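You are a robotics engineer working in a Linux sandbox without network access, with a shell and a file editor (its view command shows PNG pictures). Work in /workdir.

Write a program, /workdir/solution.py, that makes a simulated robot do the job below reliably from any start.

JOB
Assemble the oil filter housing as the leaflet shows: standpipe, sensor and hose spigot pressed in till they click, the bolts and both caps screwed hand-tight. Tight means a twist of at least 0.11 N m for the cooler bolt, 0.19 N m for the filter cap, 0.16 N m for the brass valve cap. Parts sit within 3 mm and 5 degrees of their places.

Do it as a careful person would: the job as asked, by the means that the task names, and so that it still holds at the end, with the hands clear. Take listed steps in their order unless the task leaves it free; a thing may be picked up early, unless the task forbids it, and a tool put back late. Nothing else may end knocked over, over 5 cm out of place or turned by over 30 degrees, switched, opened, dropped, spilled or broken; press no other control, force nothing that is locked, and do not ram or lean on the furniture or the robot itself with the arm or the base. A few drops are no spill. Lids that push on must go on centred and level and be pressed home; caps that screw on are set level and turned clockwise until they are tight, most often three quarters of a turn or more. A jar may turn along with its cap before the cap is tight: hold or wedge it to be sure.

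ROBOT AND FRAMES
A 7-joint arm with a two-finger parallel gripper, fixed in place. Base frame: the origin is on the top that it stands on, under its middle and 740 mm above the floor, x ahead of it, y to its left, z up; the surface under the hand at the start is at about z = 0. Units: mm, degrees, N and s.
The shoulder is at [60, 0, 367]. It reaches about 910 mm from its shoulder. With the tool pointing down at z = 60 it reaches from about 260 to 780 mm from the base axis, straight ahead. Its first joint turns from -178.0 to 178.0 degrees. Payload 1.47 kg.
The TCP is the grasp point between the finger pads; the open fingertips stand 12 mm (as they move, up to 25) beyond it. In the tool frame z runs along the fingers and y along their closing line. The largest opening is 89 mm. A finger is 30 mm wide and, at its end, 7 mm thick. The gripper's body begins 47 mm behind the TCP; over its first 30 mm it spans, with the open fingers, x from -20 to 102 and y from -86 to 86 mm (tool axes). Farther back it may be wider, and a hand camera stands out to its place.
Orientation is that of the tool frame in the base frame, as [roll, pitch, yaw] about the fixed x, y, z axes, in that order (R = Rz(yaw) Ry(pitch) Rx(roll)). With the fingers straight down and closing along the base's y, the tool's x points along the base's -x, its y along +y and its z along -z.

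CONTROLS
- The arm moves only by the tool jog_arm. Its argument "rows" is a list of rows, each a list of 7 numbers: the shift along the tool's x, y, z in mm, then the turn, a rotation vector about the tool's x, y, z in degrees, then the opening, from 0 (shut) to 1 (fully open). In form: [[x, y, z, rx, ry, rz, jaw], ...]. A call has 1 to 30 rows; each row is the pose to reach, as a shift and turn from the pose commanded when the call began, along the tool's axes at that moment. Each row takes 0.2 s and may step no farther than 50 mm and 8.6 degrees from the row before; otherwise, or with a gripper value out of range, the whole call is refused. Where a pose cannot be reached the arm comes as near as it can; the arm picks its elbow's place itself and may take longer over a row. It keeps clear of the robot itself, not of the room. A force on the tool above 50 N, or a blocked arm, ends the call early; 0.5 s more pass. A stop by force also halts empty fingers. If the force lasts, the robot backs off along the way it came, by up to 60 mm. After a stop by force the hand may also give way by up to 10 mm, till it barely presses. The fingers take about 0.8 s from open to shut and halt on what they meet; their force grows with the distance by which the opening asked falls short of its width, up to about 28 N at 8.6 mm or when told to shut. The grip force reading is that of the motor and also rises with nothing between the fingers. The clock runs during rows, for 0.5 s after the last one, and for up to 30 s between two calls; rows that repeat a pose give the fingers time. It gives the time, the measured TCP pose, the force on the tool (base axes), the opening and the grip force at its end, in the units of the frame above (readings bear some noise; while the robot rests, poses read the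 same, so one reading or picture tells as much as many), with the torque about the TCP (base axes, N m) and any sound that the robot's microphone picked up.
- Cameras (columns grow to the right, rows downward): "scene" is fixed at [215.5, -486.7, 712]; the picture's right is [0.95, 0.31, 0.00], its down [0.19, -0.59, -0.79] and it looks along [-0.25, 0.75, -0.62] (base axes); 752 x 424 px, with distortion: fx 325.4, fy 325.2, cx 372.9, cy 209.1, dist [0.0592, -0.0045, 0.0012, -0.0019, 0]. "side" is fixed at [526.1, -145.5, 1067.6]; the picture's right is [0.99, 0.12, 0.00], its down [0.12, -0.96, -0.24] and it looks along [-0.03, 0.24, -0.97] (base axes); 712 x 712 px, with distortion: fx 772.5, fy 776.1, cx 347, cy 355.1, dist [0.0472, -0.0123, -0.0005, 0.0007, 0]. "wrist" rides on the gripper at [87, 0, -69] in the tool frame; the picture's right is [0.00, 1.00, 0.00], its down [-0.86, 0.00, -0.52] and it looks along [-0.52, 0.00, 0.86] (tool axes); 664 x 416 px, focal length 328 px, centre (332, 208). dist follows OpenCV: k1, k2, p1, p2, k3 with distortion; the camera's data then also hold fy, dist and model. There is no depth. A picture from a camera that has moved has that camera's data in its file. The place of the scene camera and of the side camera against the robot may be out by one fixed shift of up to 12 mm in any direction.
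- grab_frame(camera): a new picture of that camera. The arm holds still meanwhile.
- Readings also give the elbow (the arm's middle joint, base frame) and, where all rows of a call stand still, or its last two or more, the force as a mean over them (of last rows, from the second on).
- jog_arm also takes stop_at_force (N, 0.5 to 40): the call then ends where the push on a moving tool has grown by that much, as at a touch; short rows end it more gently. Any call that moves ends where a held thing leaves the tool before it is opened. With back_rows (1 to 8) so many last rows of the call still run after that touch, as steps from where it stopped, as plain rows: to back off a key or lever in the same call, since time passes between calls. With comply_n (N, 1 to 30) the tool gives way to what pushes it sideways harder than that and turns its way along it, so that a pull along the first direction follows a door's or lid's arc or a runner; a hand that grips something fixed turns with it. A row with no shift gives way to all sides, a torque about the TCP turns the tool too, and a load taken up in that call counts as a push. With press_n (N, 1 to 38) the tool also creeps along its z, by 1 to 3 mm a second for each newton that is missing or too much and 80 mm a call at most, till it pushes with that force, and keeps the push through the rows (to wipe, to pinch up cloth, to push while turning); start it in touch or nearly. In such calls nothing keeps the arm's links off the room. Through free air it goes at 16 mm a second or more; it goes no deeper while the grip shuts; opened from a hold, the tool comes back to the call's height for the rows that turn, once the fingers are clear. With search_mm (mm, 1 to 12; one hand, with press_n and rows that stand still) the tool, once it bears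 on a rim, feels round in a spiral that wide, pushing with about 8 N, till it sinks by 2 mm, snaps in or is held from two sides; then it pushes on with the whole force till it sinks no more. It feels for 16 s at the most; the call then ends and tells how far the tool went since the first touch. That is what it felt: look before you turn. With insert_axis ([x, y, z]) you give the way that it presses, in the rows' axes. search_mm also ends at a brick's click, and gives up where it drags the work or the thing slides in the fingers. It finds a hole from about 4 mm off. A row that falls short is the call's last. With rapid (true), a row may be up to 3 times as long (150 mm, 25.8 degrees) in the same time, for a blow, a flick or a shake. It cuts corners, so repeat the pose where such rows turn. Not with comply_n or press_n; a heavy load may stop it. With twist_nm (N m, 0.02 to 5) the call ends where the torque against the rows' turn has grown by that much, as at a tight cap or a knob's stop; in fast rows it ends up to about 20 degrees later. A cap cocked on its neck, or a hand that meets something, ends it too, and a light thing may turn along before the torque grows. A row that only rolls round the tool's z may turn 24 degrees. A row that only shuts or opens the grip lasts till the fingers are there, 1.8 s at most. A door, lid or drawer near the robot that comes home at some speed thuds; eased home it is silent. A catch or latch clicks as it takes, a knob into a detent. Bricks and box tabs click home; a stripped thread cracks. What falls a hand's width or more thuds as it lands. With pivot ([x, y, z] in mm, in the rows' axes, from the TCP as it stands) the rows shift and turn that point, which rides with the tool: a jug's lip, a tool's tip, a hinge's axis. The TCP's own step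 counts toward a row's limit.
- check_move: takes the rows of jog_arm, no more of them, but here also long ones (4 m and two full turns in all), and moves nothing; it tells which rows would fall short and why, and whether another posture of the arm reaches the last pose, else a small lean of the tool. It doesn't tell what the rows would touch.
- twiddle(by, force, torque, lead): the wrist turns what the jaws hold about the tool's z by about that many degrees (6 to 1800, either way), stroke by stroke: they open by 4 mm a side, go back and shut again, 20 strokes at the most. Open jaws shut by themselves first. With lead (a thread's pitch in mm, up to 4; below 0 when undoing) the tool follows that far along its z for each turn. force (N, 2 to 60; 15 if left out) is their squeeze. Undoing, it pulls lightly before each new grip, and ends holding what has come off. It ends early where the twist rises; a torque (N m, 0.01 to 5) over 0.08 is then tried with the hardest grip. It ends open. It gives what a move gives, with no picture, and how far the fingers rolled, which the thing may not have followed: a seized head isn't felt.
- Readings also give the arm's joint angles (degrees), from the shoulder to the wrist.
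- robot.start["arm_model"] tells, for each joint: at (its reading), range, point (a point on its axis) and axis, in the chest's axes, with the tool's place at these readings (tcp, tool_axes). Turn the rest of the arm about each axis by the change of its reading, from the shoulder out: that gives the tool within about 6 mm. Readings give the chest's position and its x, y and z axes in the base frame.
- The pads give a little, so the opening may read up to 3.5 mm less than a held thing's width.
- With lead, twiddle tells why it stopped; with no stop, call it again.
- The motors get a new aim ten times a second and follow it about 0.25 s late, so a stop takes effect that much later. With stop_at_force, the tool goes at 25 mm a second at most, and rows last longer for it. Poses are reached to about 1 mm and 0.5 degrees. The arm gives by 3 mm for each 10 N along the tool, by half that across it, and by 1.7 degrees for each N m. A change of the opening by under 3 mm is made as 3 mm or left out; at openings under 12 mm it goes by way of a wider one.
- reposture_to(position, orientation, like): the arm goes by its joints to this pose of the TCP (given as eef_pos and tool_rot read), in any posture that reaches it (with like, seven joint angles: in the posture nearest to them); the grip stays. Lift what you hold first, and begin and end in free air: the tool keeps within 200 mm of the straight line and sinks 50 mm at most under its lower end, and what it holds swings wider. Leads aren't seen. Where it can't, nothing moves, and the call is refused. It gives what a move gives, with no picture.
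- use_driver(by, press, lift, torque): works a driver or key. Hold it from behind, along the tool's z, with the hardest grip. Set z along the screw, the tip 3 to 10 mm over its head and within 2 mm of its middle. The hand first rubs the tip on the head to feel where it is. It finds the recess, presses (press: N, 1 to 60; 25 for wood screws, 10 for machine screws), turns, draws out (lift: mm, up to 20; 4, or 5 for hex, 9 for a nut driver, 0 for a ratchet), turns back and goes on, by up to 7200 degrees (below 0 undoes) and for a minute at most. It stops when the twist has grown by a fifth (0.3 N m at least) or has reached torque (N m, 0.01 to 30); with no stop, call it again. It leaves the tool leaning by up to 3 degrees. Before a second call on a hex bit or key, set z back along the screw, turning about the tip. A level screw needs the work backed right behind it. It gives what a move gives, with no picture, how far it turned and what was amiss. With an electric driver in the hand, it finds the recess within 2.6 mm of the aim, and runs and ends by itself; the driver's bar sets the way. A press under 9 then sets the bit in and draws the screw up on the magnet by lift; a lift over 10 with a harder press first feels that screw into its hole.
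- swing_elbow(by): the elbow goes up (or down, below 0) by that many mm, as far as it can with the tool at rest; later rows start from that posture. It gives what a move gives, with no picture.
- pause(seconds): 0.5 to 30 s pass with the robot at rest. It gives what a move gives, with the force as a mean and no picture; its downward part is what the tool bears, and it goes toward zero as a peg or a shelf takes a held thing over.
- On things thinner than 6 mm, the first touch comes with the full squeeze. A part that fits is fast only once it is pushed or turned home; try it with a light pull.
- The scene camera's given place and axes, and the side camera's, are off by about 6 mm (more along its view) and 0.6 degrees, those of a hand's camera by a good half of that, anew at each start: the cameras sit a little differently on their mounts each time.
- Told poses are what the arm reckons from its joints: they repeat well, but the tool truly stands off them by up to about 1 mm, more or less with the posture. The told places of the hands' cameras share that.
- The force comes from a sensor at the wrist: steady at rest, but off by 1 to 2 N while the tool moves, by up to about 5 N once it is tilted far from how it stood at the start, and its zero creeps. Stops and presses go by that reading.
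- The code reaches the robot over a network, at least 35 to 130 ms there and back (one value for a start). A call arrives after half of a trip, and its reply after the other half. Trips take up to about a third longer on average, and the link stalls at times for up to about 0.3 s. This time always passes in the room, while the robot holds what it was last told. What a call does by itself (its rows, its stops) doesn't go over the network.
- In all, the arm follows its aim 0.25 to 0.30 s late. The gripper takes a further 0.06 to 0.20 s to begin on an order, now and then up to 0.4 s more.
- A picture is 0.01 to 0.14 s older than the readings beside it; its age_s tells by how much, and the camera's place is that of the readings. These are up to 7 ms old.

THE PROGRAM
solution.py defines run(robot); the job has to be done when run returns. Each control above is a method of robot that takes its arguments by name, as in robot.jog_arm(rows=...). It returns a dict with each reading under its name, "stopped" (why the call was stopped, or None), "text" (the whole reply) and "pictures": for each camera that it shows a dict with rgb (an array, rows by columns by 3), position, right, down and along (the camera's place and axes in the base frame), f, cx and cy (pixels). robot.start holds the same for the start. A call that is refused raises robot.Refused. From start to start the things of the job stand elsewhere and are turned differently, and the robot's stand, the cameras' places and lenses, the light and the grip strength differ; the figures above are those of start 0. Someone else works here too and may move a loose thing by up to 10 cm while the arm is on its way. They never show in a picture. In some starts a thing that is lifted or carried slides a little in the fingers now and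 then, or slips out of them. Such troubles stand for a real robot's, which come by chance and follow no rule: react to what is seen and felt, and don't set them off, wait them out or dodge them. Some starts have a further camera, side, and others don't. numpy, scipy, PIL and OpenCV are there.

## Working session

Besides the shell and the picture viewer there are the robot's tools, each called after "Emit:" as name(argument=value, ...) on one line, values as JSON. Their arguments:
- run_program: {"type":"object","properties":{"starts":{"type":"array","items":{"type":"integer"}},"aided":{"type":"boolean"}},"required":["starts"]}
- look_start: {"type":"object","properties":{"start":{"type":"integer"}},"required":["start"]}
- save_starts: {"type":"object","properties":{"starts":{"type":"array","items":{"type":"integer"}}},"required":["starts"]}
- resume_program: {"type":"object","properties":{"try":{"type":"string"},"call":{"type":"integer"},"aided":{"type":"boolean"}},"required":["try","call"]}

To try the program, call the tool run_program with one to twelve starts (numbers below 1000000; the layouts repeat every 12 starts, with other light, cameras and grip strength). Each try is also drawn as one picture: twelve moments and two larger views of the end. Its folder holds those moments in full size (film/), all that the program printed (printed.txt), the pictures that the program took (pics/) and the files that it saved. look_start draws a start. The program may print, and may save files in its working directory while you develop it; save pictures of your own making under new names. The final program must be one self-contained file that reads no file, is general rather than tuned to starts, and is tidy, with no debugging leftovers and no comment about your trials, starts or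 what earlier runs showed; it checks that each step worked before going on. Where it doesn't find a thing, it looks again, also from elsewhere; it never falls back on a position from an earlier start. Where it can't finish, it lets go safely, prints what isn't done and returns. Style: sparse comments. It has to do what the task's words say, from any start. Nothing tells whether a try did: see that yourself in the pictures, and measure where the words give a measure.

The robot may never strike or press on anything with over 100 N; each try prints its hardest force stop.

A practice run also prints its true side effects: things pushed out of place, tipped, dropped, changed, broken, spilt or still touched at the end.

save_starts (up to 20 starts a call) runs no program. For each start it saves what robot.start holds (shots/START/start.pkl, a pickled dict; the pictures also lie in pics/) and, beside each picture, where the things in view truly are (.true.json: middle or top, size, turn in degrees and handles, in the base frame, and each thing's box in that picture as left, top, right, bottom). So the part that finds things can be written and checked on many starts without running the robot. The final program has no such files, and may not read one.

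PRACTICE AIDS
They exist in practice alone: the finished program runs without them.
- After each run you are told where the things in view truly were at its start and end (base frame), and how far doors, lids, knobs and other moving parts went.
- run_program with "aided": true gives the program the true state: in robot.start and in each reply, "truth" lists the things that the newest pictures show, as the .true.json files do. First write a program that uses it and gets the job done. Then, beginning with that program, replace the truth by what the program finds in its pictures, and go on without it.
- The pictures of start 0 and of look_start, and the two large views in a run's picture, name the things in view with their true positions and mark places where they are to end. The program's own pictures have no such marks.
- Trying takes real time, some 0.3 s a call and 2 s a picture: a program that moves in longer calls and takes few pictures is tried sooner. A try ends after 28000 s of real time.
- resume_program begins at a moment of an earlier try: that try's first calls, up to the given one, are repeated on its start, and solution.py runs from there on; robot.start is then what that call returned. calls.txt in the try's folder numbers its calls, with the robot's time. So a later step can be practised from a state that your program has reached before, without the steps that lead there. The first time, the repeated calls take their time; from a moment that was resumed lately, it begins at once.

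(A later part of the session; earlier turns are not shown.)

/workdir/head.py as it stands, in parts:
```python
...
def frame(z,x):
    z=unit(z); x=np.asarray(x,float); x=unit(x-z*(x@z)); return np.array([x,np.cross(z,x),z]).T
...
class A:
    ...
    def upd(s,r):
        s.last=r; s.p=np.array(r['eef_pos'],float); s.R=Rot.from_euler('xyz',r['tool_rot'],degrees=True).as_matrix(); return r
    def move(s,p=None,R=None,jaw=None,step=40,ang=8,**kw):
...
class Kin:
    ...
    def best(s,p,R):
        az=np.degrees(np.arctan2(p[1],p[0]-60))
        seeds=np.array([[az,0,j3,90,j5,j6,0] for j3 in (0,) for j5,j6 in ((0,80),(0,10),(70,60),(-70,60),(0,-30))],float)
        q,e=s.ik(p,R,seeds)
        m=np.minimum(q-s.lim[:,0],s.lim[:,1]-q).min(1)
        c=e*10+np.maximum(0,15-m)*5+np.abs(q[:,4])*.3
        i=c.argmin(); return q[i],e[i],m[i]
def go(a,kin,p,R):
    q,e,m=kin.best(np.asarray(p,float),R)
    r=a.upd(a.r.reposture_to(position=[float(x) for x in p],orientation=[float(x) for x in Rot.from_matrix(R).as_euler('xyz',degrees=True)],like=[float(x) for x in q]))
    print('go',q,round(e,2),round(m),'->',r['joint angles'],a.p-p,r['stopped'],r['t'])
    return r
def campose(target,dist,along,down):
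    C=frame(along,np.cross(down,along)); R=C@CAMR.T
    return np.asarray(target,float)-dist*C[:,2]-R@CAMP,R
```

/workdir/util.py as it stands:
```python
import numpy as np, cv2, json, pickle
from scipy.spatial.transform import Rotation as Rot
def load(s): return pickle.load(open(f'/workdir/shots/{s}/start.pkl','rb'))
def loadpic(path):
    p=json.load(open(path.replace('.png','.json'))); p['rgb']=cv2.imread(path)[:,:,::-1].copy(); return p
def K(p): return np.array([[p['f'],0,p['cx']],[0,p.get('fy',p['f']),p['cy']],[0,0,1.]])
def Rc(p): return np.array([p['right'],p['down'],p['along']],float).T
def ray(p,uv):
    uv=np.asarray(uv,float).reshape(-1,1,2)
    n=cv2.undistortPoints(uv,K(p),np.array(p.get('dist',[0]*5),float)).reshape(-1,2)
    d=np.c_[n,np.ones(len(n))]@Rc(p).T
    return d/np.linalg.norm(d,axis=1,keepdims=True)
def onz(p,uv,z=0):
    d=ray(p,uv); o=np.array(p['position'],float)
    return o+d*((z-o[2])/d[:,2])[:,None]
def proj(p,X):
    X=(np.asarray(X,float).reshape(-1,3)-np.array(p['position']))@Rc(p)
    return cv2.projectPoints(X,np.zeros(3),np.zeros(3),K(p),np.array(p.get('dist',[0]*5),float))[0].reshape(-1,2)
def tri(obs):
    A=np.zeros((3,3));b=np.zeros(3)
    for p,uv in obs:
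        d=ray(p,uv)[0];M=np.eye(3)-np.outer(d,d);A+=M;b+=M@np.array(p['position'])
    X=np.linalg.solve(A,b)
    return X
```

Emit:
run_program(starts=[0])

```text
start 0: the program ran to its end; ended at 32 s after 30 calls; force stops 0; side effects: none; picture: runs/003_start0/film.png
truly, at the start (base frame, mm): large orange seal middle [649.0, 110.0, 33.0], turned 8.0 degrees; small green seal middle [756.0, 125.0, 33.0], turned 8.0 degrees; small green seal middle [809.0, 133.0, 33.0], turned 8.0 degrees; large orange seal middle [703.0, 118.0, 33.0], turned 8.0 degrees; new oil cooler middle [436.0, -46.0, 24.0], turned -153.0 degrees; oil filter middle [257.0, 327.0, 36.0], turned -23.0 degrees; valve piston middle [635.0, 213.0, 35.0], turned 8.0 degrees; valve spring middle [795.0, 236.0, 31.0], turned 8.0 degrees; cooler bolt middle [603.0, 10.0, 9.0], turned 128.0 degrees; cooler bolt middle [736.0, 36.0, 9.0], turned 68.0 degrees; cooler bolt middle [417.0, 267.0, 9.0], turned -37.0 degrees; cooler bolt middle [652.0, 353.0, 9.0], turned -141.0 degrees; white standpipe middle [353.0, 300.0, 13.0], turned 8.0 degrees; filter cap middle [179.0, 198.0, 31.0], turned 58.0 degrees; brass valve cap middle [734.0, 280.0, 48.0], turned 8.0 degrees; oil pressure sensor middle [588.0, 204.0, 11.0], turned 115.0 degrees
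truly, at the end (base frame, mm): large orange seal middle [649.0, 110.0, 33.0], turned 8.0 degrees; small green seal middle [756.0, 125.0, 33.0], turned 8.0 degrees; small green seal middle [809.0, 133.0, 33.0], turned 8.0 degrees; large orange seal middle [703.0, 118.0, 33.0], turned 8.0 degrees; new oil cooler middle [436.0, -46.0, 24.0], turned -153.0 degrees; oil filter middle [257.0, 327.0, 36.0], turned -23.0 degrees; valve piston middle [635.0, 213.0, 35.0], turned 8.0 degrees; valve spring middle [795.0, 236.0, 31.0], turned 8.0 degrees; cooler bolt middle [603.0, 10.0, 9.0], turned 128.0 degrees; cooler bolt middle [736.0, 36.0, 9.0], turned 68.0 degrees; cooler bolt middle [417.0, 267.0, 9.0], turned -37.0 degrees; cooler bolt middle [652.0, 353.0, 9.0], turned -141.0 degrees; white standpipe middle [353.0, 300.0, 13.0], turned 8.0 degrees; filter cap middle [179.0, 198.0, 31.0], turned 58.0 degrees; brass valve cap middle [734.0, 280.0, 48.0], turned 8.0 degrees; oil pressure sensor middle [588.0, 204.0, 11.0], turned 115.0 degrees
go [ 47.6  -27.36   0.   144.29  38.28  40.77 113.  ] 0.0 37 -> [45.2, -27.1, 2.1, 143.9, 39.7, 41.6, 111.9] [ 0.2   0.64 -0.51] None 9.3
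t: 9.3
eef_pos: [300.2, 358.9, 385.2]
tool_rot: [179.7, 36.8, -90.0]
contact_force: [-0.1, -0.3, -0.5]
moment: [0.09, -0.03, -0.01]
finger_gap: 88.8
finger_force: 0.1
joint angles: [45.2, -27.1, 2.1, 143.9, 39.7, 41.6, 111.9]
elbow: [-1.9, -59.8, 652.0]
chest position: [-0.1, 0.1, 367.0]
chest axes: [[1.0, 0.0, 0.0], [0.0, 1.0, 0.0], [0.0, 0.0, 1.0]]
look err [ 0.2  -0.56  0.79] None [51.7, -7.4, 6.9, 139.4, 52.7, 23.9, 104.5]
look err [ 0.1  -0.36  0.09] None [46.1, 2.9, 1.8, 127.0, 50.5, 31.2, 97.9]
look err [ 0.5   0.34 -0.31] None [40.8, 14.6, -1.3, 111.4, 47.9, 38.9, 95.2]
look err [-0.1  -0.16  0.79] None [37.8, 27.9, -5.8, 91.9, 46.5, 48.3, 94.8]
look err [-0.5   0.73 -1.02] None [33.7, 32.0, -2.7, 98.7, 54.1, 41.6, 82.2]
look err [-0.5   0.33  0.18] None [37.4, 19.7, 0.8, 117.4, 59.7, 32.8, 79.3]
look err [ 0.5  -0.87 -0.12] None [41.1, 9.3, 5.8, 132.0, 67.8, 25.4, 77.0]
look err [-0.4   0.03 -0.32] None [46.5, 0.5, 12.4, 143.2, 79.0, 18.3, 75.7]
look err [0.6  0.52 0.17] None [49.2, 11.0, 11.0, 141.8, 56.5, 12.0, 95.3]
look err [-1.1  -0.48  0.47] None [44.5, 17.9, 4.5, 130.8, 46.9, 19.1, 95.5]
look err [0.8  0.12 0.97] None [41.5, 27.2, -1.5, 115.5, 43.4, 27.7, 92.9]
look err [ 0.3  -0.98 -0.43] None [37.0, 38.8, -4.4, 96.2, 38.5, 37.7, 94.6]
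go [ -0.01  -3.85   0.   125.92  -0.    57.93  -0.01] 0.0 55 -> [2.2, -4.1, -2.1, 126.2, -0.1, 57.6, -0.1] [0.1 0.1 0.3] None 31.4
```

```bash
cd /workdir; python3 -c "
from util import *
import glob
fs=sorted(glob.glob('runs/003_start0/pics/*wrist.png'))[1:]
print(fs)
for row in range(3):
    g=fs[4*row:4*row+4]
    if row==1: g=g[::-1]
    ims=[cv2.resize(cv2.imread(f)[::-1,::-1][116:416,152:512],None,fx=2.4,fy=2.4,interpolation=cv2.INTER_CUBIC) for f in g]
    cv2.imwrite(f'v/leaf{row}.png',np.vstack([np.hstack(ims[:2]),np.hstack(ims[2:])]))
"
```

```text
['runs/003_start0/pics/005_wrist.png', 'runs/003_start0/pics/007_wrist.png', 'runs/003_start0/pics/009_wrist.png', 'runs/003_start0/pics/012_wrist.png', 'runs/003_start0/pics/014_wrist.png', 'runs/003_start0/pics/016_wrist.png', 'runs/003_start0/pics/018_wrist.png', 'runs/003_start0/pics/021_wrist.png', 'runs/003_start0/pics/023_wrist.png', 'runs/003_start0/pics/025_wrist.png', 'runs/003_start0/pics/027_wrist.png', 'runs/003_start0/pics/030_wrist.png']
```

View /workdir/v/leaf0.png

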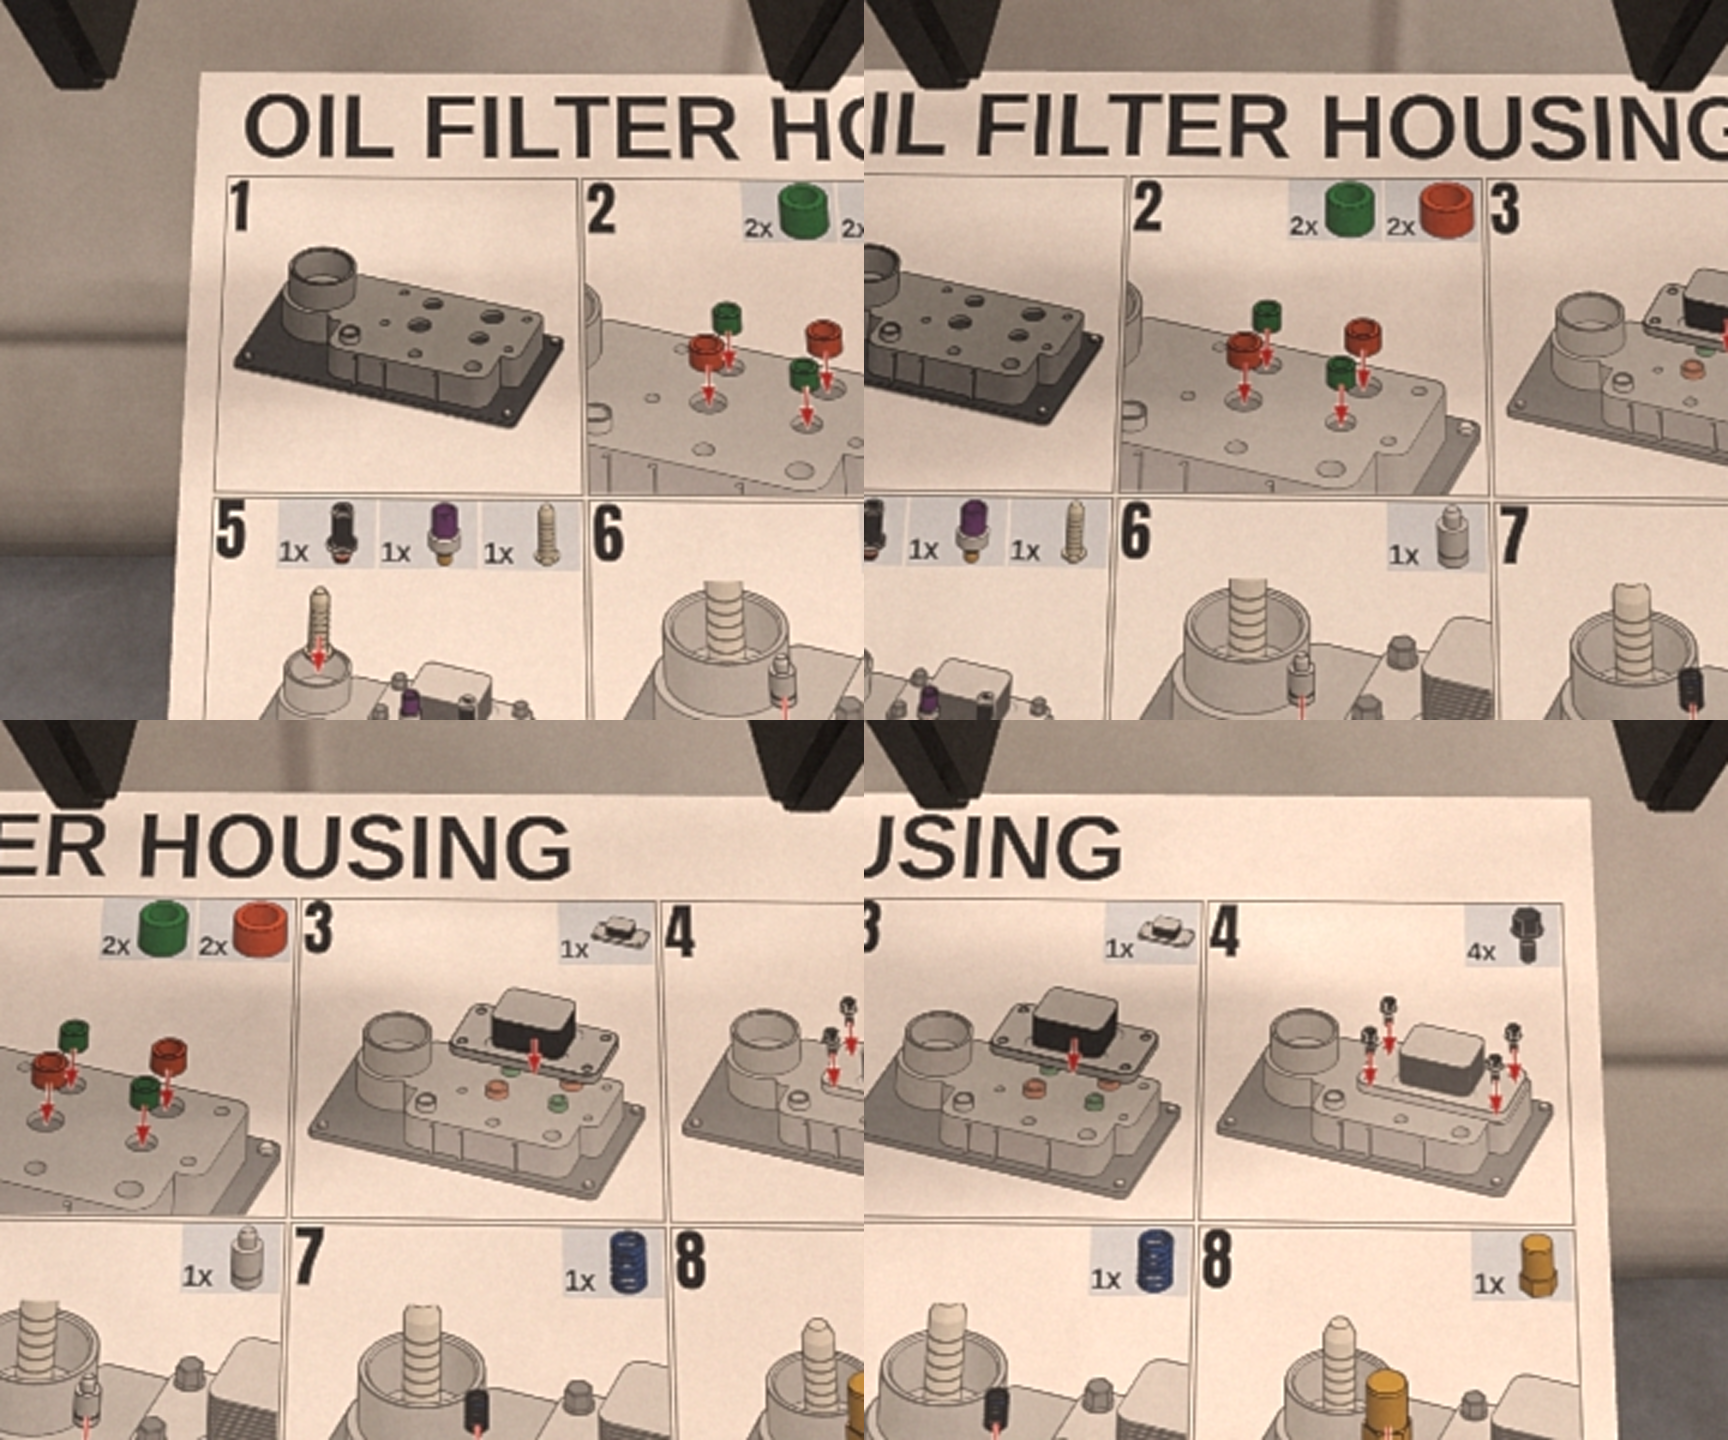

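View /workdir/v/leaf1.png

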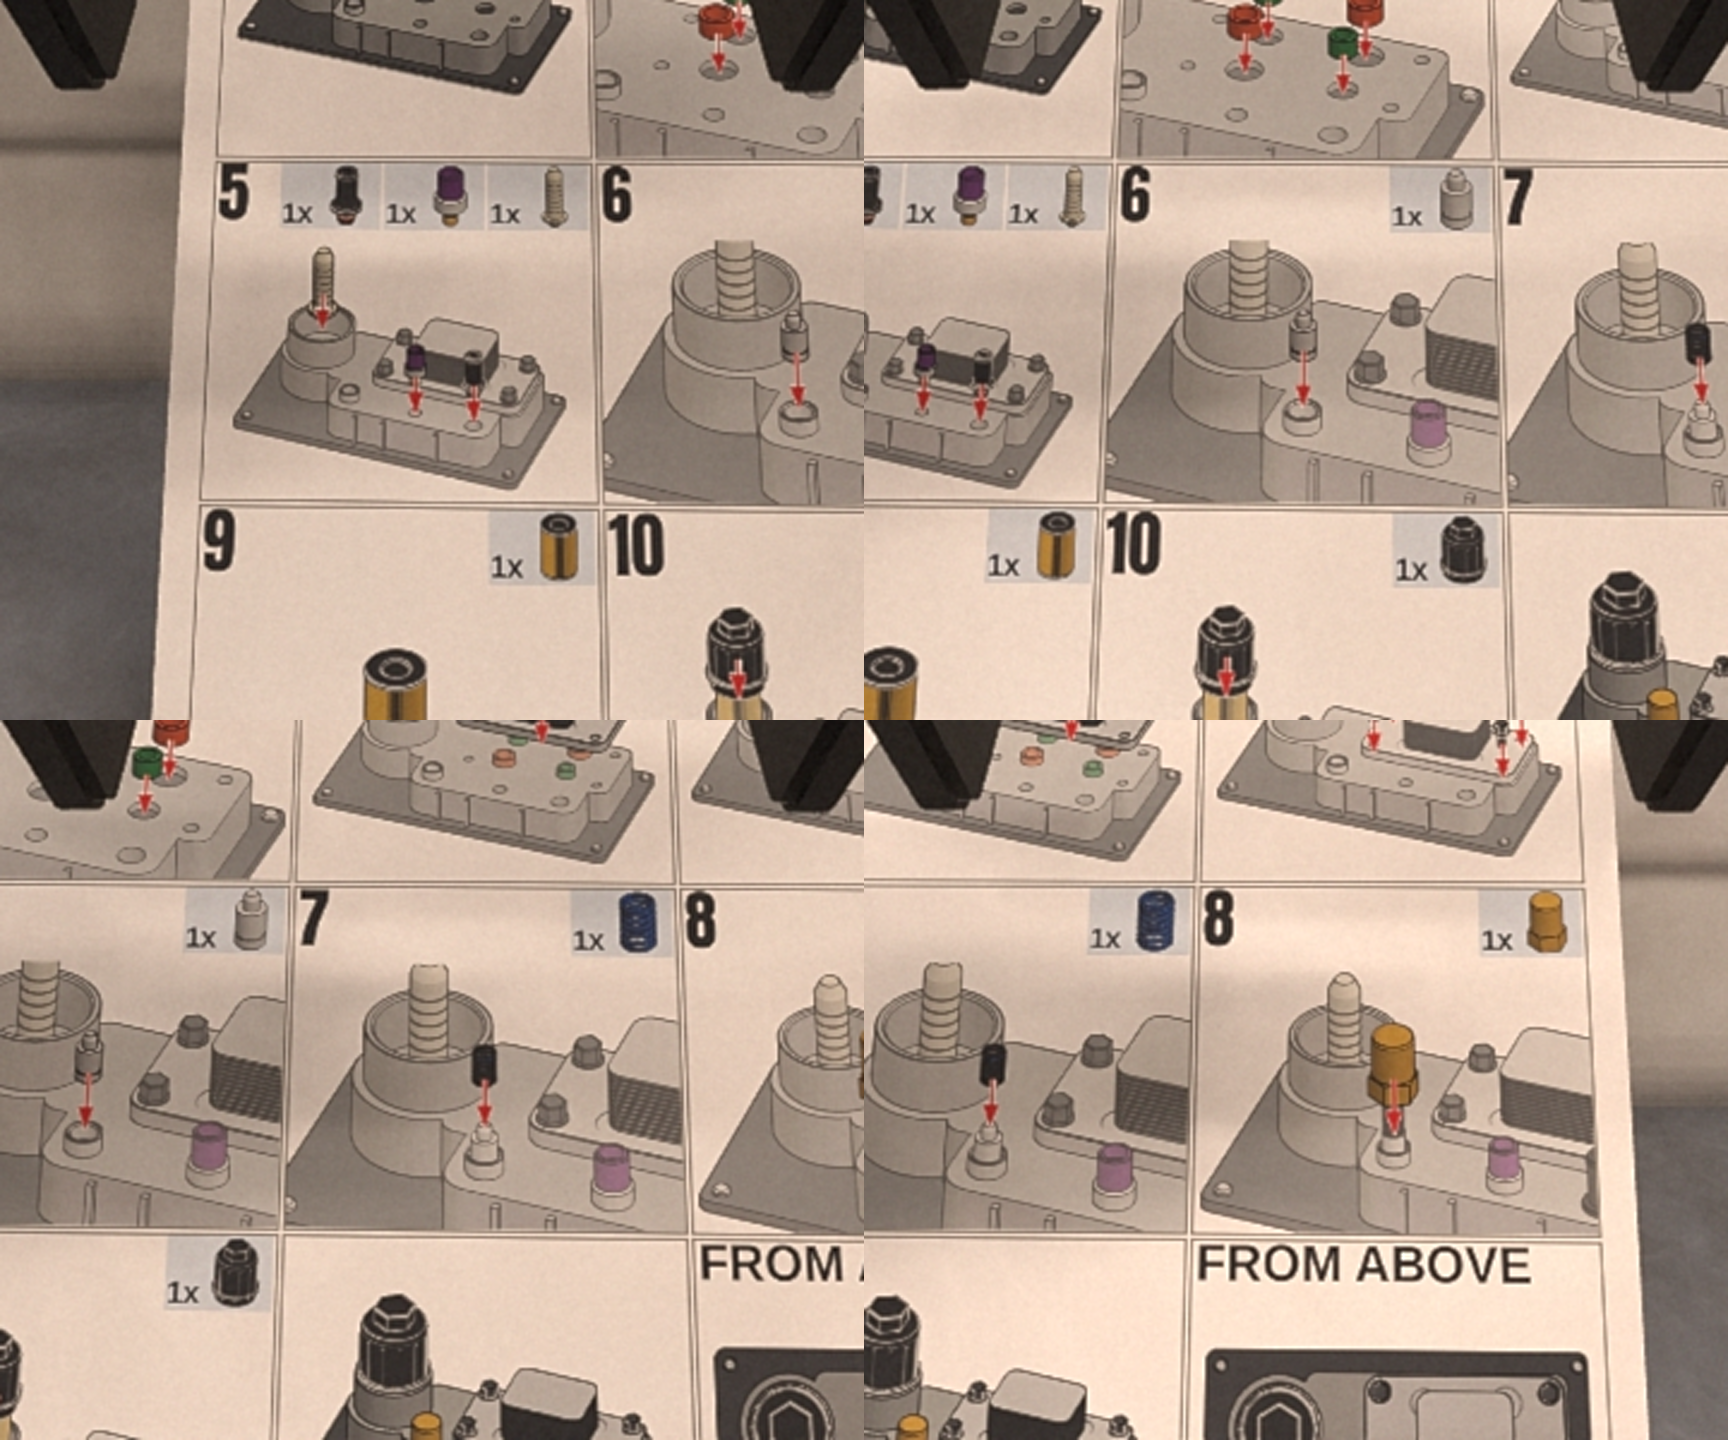

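View /workdir/v/leaf2.png

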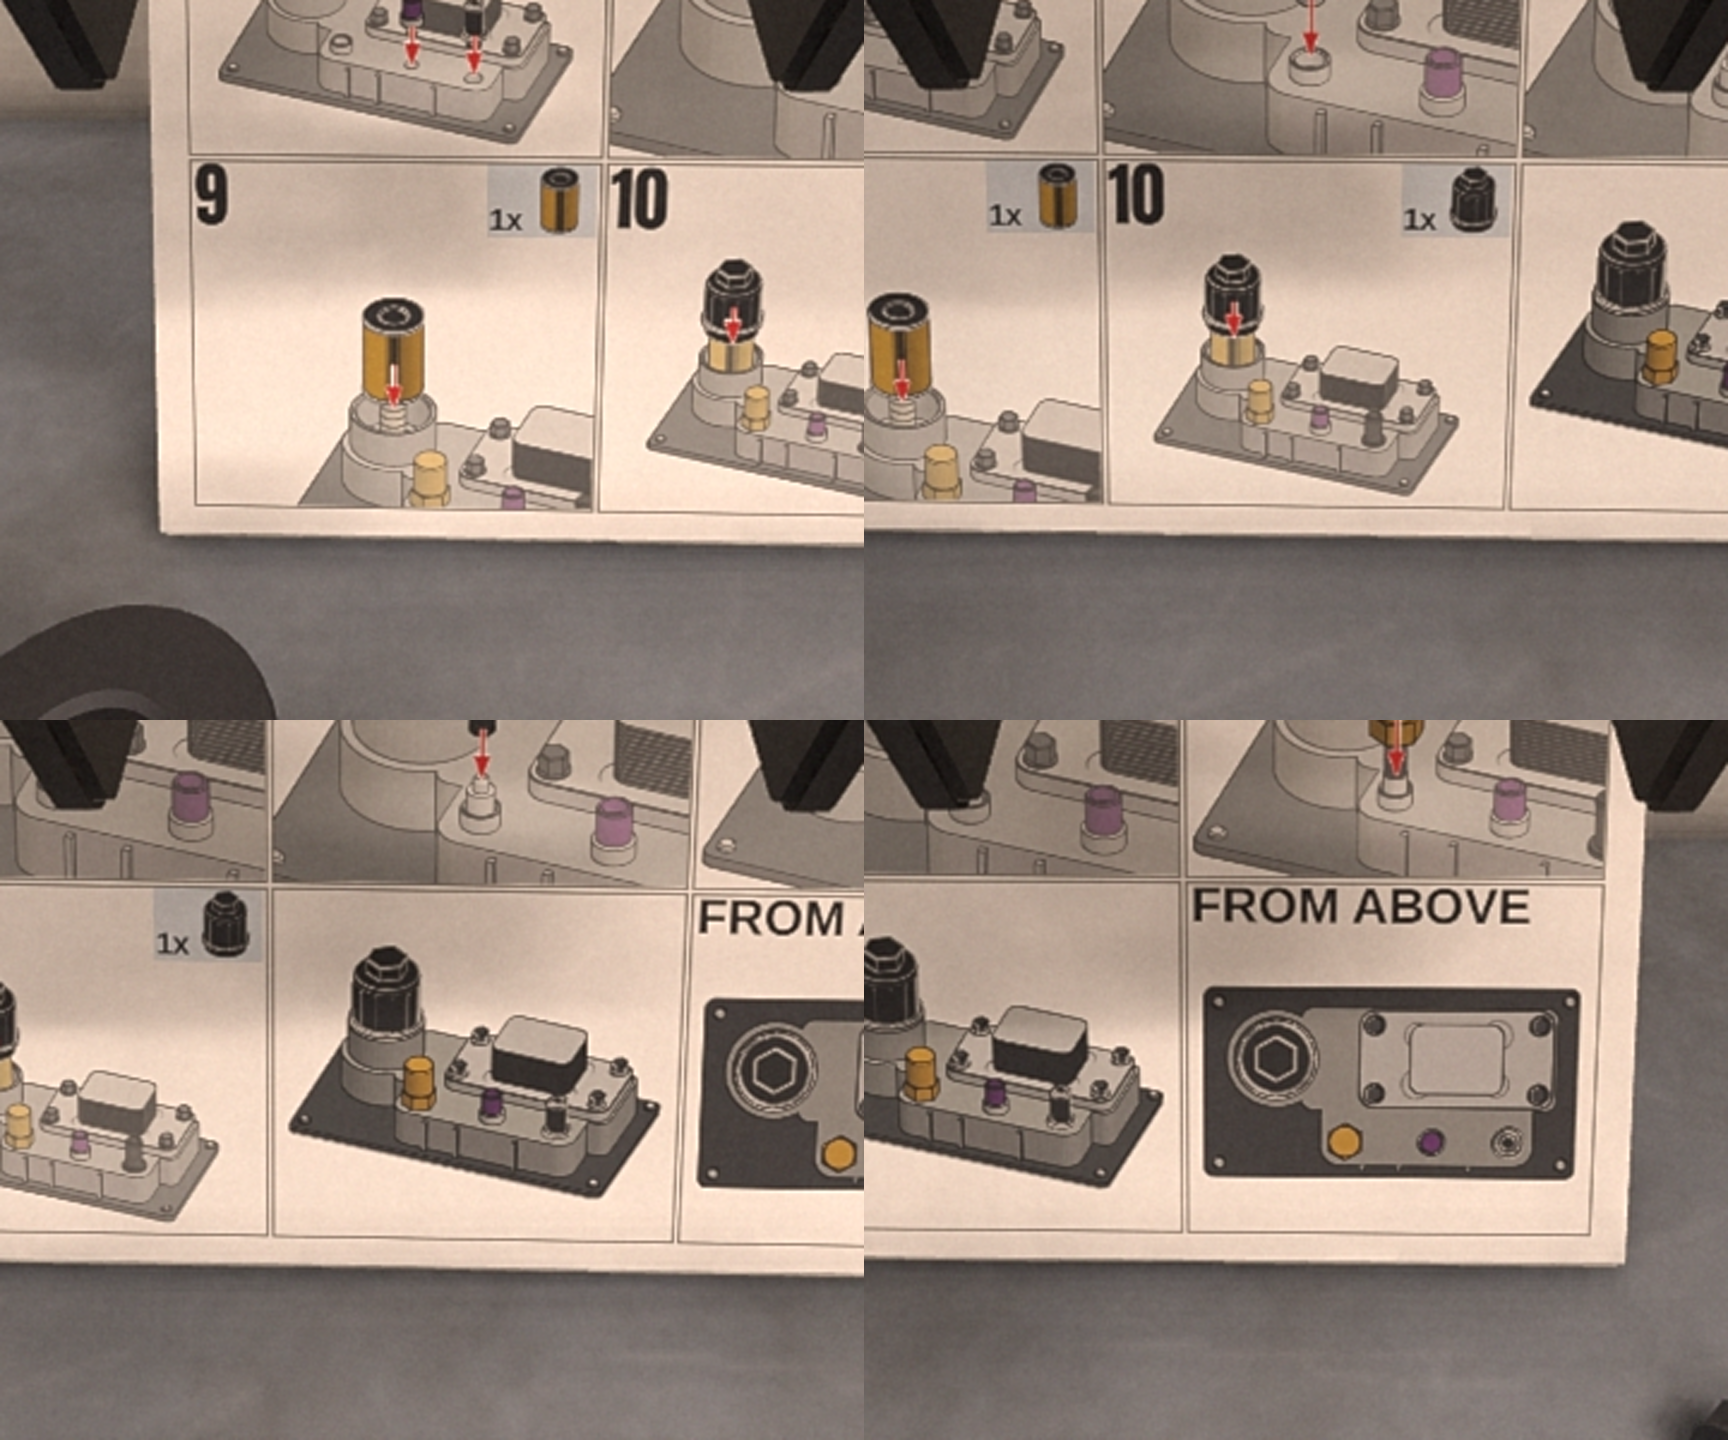

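```bash
cd /workdir
cat head.py - > solution.py <<'E'
def run(robot):
    a=A(robot); kin=Kin(robot.start); log=[]
    def shot(cam,tag):
        r=robot.grab_frame(camera=cam); log.append((tag,dict(a.last),r['pictures'][cam]))
    a.move([400,200,450])
    go(a,kin,[660,-40,640],frame([1,0,0],[0,0,-1]))
    for j in (1,.6,.3,.15,0):
        r=a.move(jaw=j); a.upd(robot.pause(seconds=1)); print(j,a.last['finger_gap'],a.last['finger_force']); shot('side',f'gy{j}'); shot('wrist',f'gw{j}')
    a.move(R=frame([1,0,0],[0,1,0]),jaw=1); a.upd(robot.pause(seconds=1)); shot('side','gx1')
    a.move(jaw=.2); a.upd(robot.pause(seconds=1));shot('side','gx.2')
    a.move(R=frame([1,0,0],[0,0,1]),jaw=1);a.upd(robot.pause(seconds=1)); shot('side','gy-')
    def view(tag,t,d,az,el,roll=0):
        al=np.array([np.cos(np.radians(el))*np.cos(np.radians(az)),np.cos(np.radians(el))*np.sin(np.radians(az)),-np.sin(np.radians(el))])
        dn=np.array([np.cos(np.radians(az)),np.sin(np.radians(az)),0])+[0,0,1e-3]
        p,R=campose(t,d,al,dn)
        q,e,m=kin.best(p,R)
        if e>1 or m<3: print('skip',tag,e,m); return
        a.move(a.p+[0,0,max(0,220-a.p[2])])
        go(a,kin,[p[0],p[1],max(p[2],220)],R); a.move(p); shot('wrist',tag)
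    H=[400,170,45]
    view('H0',H,230,180,85)
    view('H1',H,230,90,85)
    view('H2',H,230,270,88)
    view('H3',H,230,80,45)
    view('H4',H,230,170,45)
    view('H5',[470,190,45],170,100,88)
    view('H6',[330,190,55],190,100,88)
    view('H7',[330,190,55],190,100,50)
    view('H8',[400,100,35],230,100,28)
    view('bolt',[603,10,9],160,128,88)
    view('boltb',[603,10,9],160,90,50)
    view('cooler',[436,-46,24],200,117,88)
    view('coolerb',[436,-46,24],200,117,35)
    view('sensor',[588,204,11],190,115,88)
    view('pipe',[353,300,13],180,180,88)
    view('cap',[179,198,31],230,238,88)
    view('capb',[179,198,31],230,150,70)
    view('filter',[257,327,36],220,110,50)
    view('rack',[700,190,30],220,30,65)
    view('rackb',[680,230,35],190,50,40)
    view('rackc',[660,150,35],180,60,40)
    view('rackd',[660,150,35],180,120,80)
    view('spigot',[810,320,12],200,25,55)
    for l in log: l[1].pop('pictures',None)
    pickle.dump(log,open('log.pkl','wb'))
E
```

```text
(no output)
```

Emit:
run_program(starts=[0])

```text
start 0: the program ran to its end; ended at 137 s after 115 calls; force stops 0; side effects: none; picture: runs/004_start0/film.png
truly, at the start (base frame, mm): large orange seal middle [649.0, 110.0, 33.0], turned 8.0 degrees; small green seal middle [756.0, 125.0, 33.0], turned 8.0 degrees; small green seal middle [809.0, 133.0, 33.0], turned 8.0 degrees; large orange seal middle [703.0, 118.0, 33.0], turned 8.0 degrees; new oil cooler middle [436.0, -46.0, 24.0], turned -153.0 degrees; oil filter middle [257.0, 327.0, 36.0], turned -23.0 degrees; valve piston middle [635.0, 213.0, 35.0], turned 8.0 degrees; valve spring middle [795.0, 236.0, 31.0], turned 8.0 degrees; cooler bolt middle [603.0, 10.0, 9.0], turned 128.0 degrees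; cooler bolt middle [736.0, 36.0, 9.0], turned 68.0 degrees; cooler bolt middle [417.0, 267.0, 9.0], turned -37.0 degrees; cooler bolt middle [652.0, 353.0, 9.0], turned -141.0 degrees; white standpipe middle [353.0, 300.0, 13.0], turned 8.0 degrees; filter cap middle [179.0, 198.0, 31.0], turned 58.0 degrees; brass valve cap middle [734.0, 280.0, 48.0], turned 8.0 degrees; oil pressure sensor middle [588.0, 204.0, 11.0], turned 115.0 degrees
truly, at the end (base frame, mm): large orange seal middle [649.0, 110.0, 33.0], turned 8.0 degrees; small green seal middle [756.0, 125.0, 33.0], turned 8.0 degrees; small green seal middle [809.0, 133.0, 33.0], turned 8.0 degrees; large orange seal middle [703.0, 118.0, 33.0], turned 8.0 degrees; new oil cooler middle [436.0, -46.0, 24.0], turned -153.0 degrees; oil filter middle [257.0, 327.0, 36.0], turned -23.0 degrees; valve piston middle [635.0, 213.0, 35.0], turned 8.0 degrees; valve spring middle [795.0, 236.0, 31.0], turned 8.0 degrees; cooler bolt middle [603.0, 10.0, 9.0], turned 128.0 degrees; cooler bolt middle [736.0, 36.0, 9.0], turned 68.0 degrees; cooler bolt middle [417.0, 267.0, 9.0], turned -37.0 degrees; cooler bolt middle [652.0, 353.0, 9.0], turned -141.0 degrees; white standpipe middle [353.0, 300.0, 13.0], turned 8.0 degrees; filter cap middle [179.0, 198.0, 31.0], turned 58.0 degrees; brass valve cap middle [734.0, 280.0, 48.0], turned 8.0 degrees; oil pressure sensor middle [588.0, 204.0, 11.0], turned 115.0 degrees
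 22.5, 38.2, 95.6] [0.1  0.49 0.2 ] None 59.0
go [ 18.56   9.81   0.   122.01   7.56  60.63  24.14] 0.0 59 -> [14.9, 9.8, 3.8, 121.9, 6.7, 60.7, 24.8] [0.21 0.1  0.4 ] None 63.5
go [ 40.42  17.27   0.   114.33 -27.2   66.7  135.41] 0.0 40 -> [40.5, 17.3, -0.1, 114.3, -26.9, 66.7, 135.1] [-0.27  0.18 -0.4 ] None 68.7
go [ 53.13   1.18   0.   134.83 -22.78  66.59 146.48] 0.0 29 -> [47.4, 1.1, 6.0, 135.0, -23.2, 66.5, 147.0] [-0.29  0.57 -0.3 ] None 72.5
go [ 26.74 -21.26   0.   158.09  12.92  41.32  97.16] 0.0 23 -> [27.3, -21.5, -0.5, 158.3, 12.5, 41.1, 97.5] [-0.43  0.24  0.  ] None 76.4
go [-14.15  -2.33   0.   140.28  32.64  60.21  44.77] 0.0 41 -> [-10.9, -2.6, -3.2, 140.5, 32.6, 59.9, 45.0] [ 0.15 -0.31  0.1 ] None 80.5
go [ 11.37  12.27   0.   125.38 -45.53  37.58  99.06] 0.0 56 -> [8.6, 12.4, 3.0, 125.1, -46.2, 38.2, 99.5] [0.57 0.68 0.3 ] None 85.4
go [ -2.65  21.01   0.   108.1   11.29  51.84  80.29] 0.0 73 -> [-3.4, 21.1, 0.8, 108.0, 10.9, 51.9, 80.6] [ 0.2  -0.15 -0.2 ] None 90.5
go [  9.18 -14.41   0.   155.19 -46.69  39.57 109.07] 0.0 26 -> [8.5, -14.5, 0.9, 155.4, -46.8, 39.5, 109.3] [-1.02  0.13 -0.5 ] None 95.4
go [-21.49  10.98   0.   121.28  16.94  67.    32.21] 0.0 60 -> [-20.3, 11.1, -1.3, 121.1, 17.2, 67.2, 31.7] [ 0.22 -0.59  0.1 ] None 100.3
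go [ 34.86  28.51   0.    98.92 -32.8   62.31 117.93] 0.0 57 -> [35.3, 28.6, -0.4, 98.8, -32.9, 62.4, 117.9] [ 0.12 -0.02 -0.2 ] None 105.4
go [ 56.63 -10.53   0.   152.67 -51.39  31.35  99.91] 0.0 28 -> [56.7, -10.5, 0.2, 152.6, -51.6, 31.6, 100.1] [-0.48  0.3   0.2 ] None 110.5
skip cap 1.6538962338760423e-13 -11.760925855926274
go [ 66.41 -41.99   0.   170.76 -13.85  53.3  104.92] 0.0 10 -> [65.1, -42.0, 1.7, 170.8, -12.6, 53.2, 104.1] [-0.23 -0.39 -0.1 ] None 115.0
go [ 50.07 -14.96   0.   153.21  12.53  37.94 110.44] 0.0 28 -> [50.8, -14.9, -0.7, 153.2, 12.3, 37.8, 110.7] [ 0.27  0.41 -0.3 ] None 118.9
go [ 16.73  49.2    0.    61.    -1.45  75.78 167.17] 0.0 8 -> [17.8, 49.2, -1.9, 61.1, 0.0, 75.7, 166.4] [-0.01 -0.38 -0.4 ] None 123.8
go [ 16.27  26.88   0.   104.38  18.59  34.29 132.18] 0.0 43 -> [16.3, 26.9, 0.0, 104.4, 18.9, 34.2, 131.8] [-0.01  0.34  0.2 ] None 127.6
go [  7.97  23.78   0.   107.76  23.86  39.06 110.56] 0.0 64 -> [7.4, 23.8, 0.7, 107.8, 23.3, 38.9, 111.0] [0.42 0.19 0.3 ] None 131.4
go [ 22.77  31.82   0.    93.44 -25.93  54.86  97.89] 0.0 77 -> [23.5, 31.7, -0.8, 93.7, -25.8, 54.6, 97.7] [-0.49  0.63 -0.3 ] None 135.8
skip spigot 48.715783488412846 -2.9994211467736136
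```

```bash
cd /workdir; head -6 runs/004_start0/printed.txt; cat >> util.py <<'E'
def rect(p,o,ex,ey,xr,yr,s=2.,grid=20,lab=True):
    xs=np.arange(xr[0],xr[1],1/s); ys=np.arange(yr[0],yr[1],1/s)
    X,Y=np.meshgrid(xs,ys); P=np.asarray(o,float)+X[...,None]*np.asarray(ex,float)+Y[...,None]*np.asarray(ey,float)
    uv=proj(p,P.reshape(-1,3)).reshape(*X.shape,2).astype(np.float32)
    im=cv2.remap(p['rgb'][:,:,::-1].copy(),uv[...,0],uv[...,1],cv2.INTER_CUBIC)
    if grid:
        ov=im.copy()
        for x in range(int(np.ceil(xr[0]/grid))*grid,int(xr[1]),grid):
            u=int(round((x-xr[0])*s)); cv2.line(ov,(u,0),(u,im.shape[0]),(0,255,0),1)
            if lab: cv2.putText(im,str(x),(u+1,10),0,.35,(0,0,255),1);cv2.putText(ov,str(x),(u+1,10),0,.35,(0,0,255),1)
        for y in range(int(np.ceil(yr[0]/grid))*grid,int(yr[1]),grid):
            v=int(round((y-yr[0])*s)); cv2.line(ov,(0,v),(im.shape[1],v),(0,255,0),1)
            if lab: cv2.putText(im,str(y),(1,v-1),0,.35,(0,0,255),1);cv2.putText(ov,str(y),(1,v-1),0,.35,(0,0,255),1)
        im=cv2.addWeighted(im,.75,ov,.25,0)
    return im
def pose(r): return np.array(r['eef_pos']),Rot.from_euler('xyz',r['tool_rot'],degrees=True).as_matrix()
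def mosaic(ims,n):
    H=max(i.shape[0] for i in ims);W=max(i.shape[1] for i in ims); out=[]
    for i in ims:
        c=np.zeros((H,W,3),np.uint8);c[:i.shape[0],:i.shape[1]]=i;out.append(c)
    while len(out)%n: out.append(np.zeros((H,W,3),np.uint8))
    return np.vstack([np.hstack(out[i:i+n]) for i in range(0,len(out),n)])
def gam(im,g=.6): return (255*(im/255.)**g).astype(np.uint8)
np.set_printoptions(precision=2,suppress=True,linewidth=200)
E
python3 -c "
from util import *
L={t:(r,p) for t,r,p in pickle.load(open('runs/004_start0/log.pkl','rb'))}
ims=[]
for t in ['gy1','gy0.3','gy0','gx1']:
    r,p=L[t]; o,R=pose(r)
    ims.append(gam(rect(p,o,R[:,2],R[:,1] if t[1]=='y' else R[:,0],(-270,50),(-120,130),2.3),.7))
cv2.imwrite('v/a.png',mosaic(ims,2))
"
```

```text
go [ -10.19   -6.06    0.    124.73  -20.54  -30.27 -162.07] 0.0 13 -> [-109.1, 28.9, 113.5, 107.8, -141.8, 10.8, -64.2] [-0.1  0.5  0.2] None 6.6
1 88.8 0.0
0.6 52.8 0.1
0.3 26.9 0.1
```

View /workdir/v/a.png

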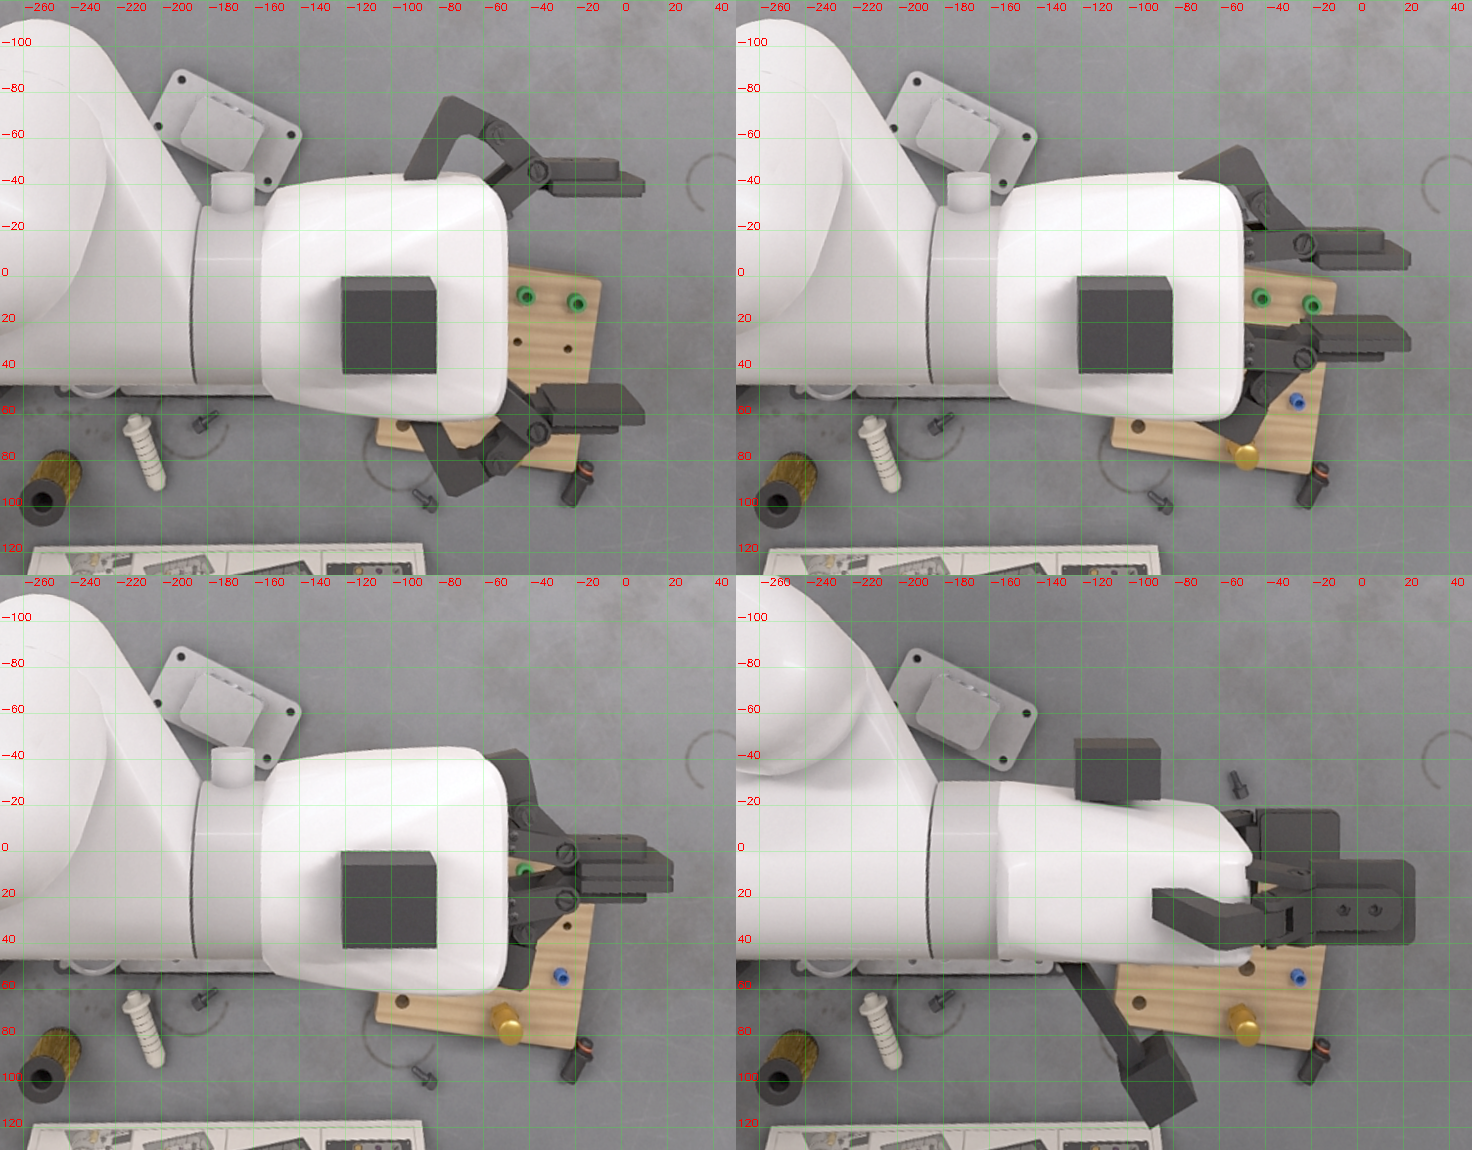

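```bash
cd /workdir; python3 -c "
from util import *
L={t:(r,p) for t,r,p in pickle.load(open('runs/004_start0/log.pkl','rb'))}
f=lambda t:L[t][1]['rgb'][:,:,::-1]
cv2.imwrite('v/a.png',mosaic([f(t) for t in ['H0','H1','H2','H3','H4','H5','H6','H7','H8']],3))
g=lambda t:cv2.resize(f(t)[98:318,202:462],None,fx=2,fy=2,interpolation=cv2.INTER_CUBIC)
cv2.imwrite('v/b.png',gam(mosaic([g(t) for t in ['bolt','boltb','sensor','pipe','capb','filter','coolerb','rackb','rackc']],3),.8))
"
```

```text
(no output)
```

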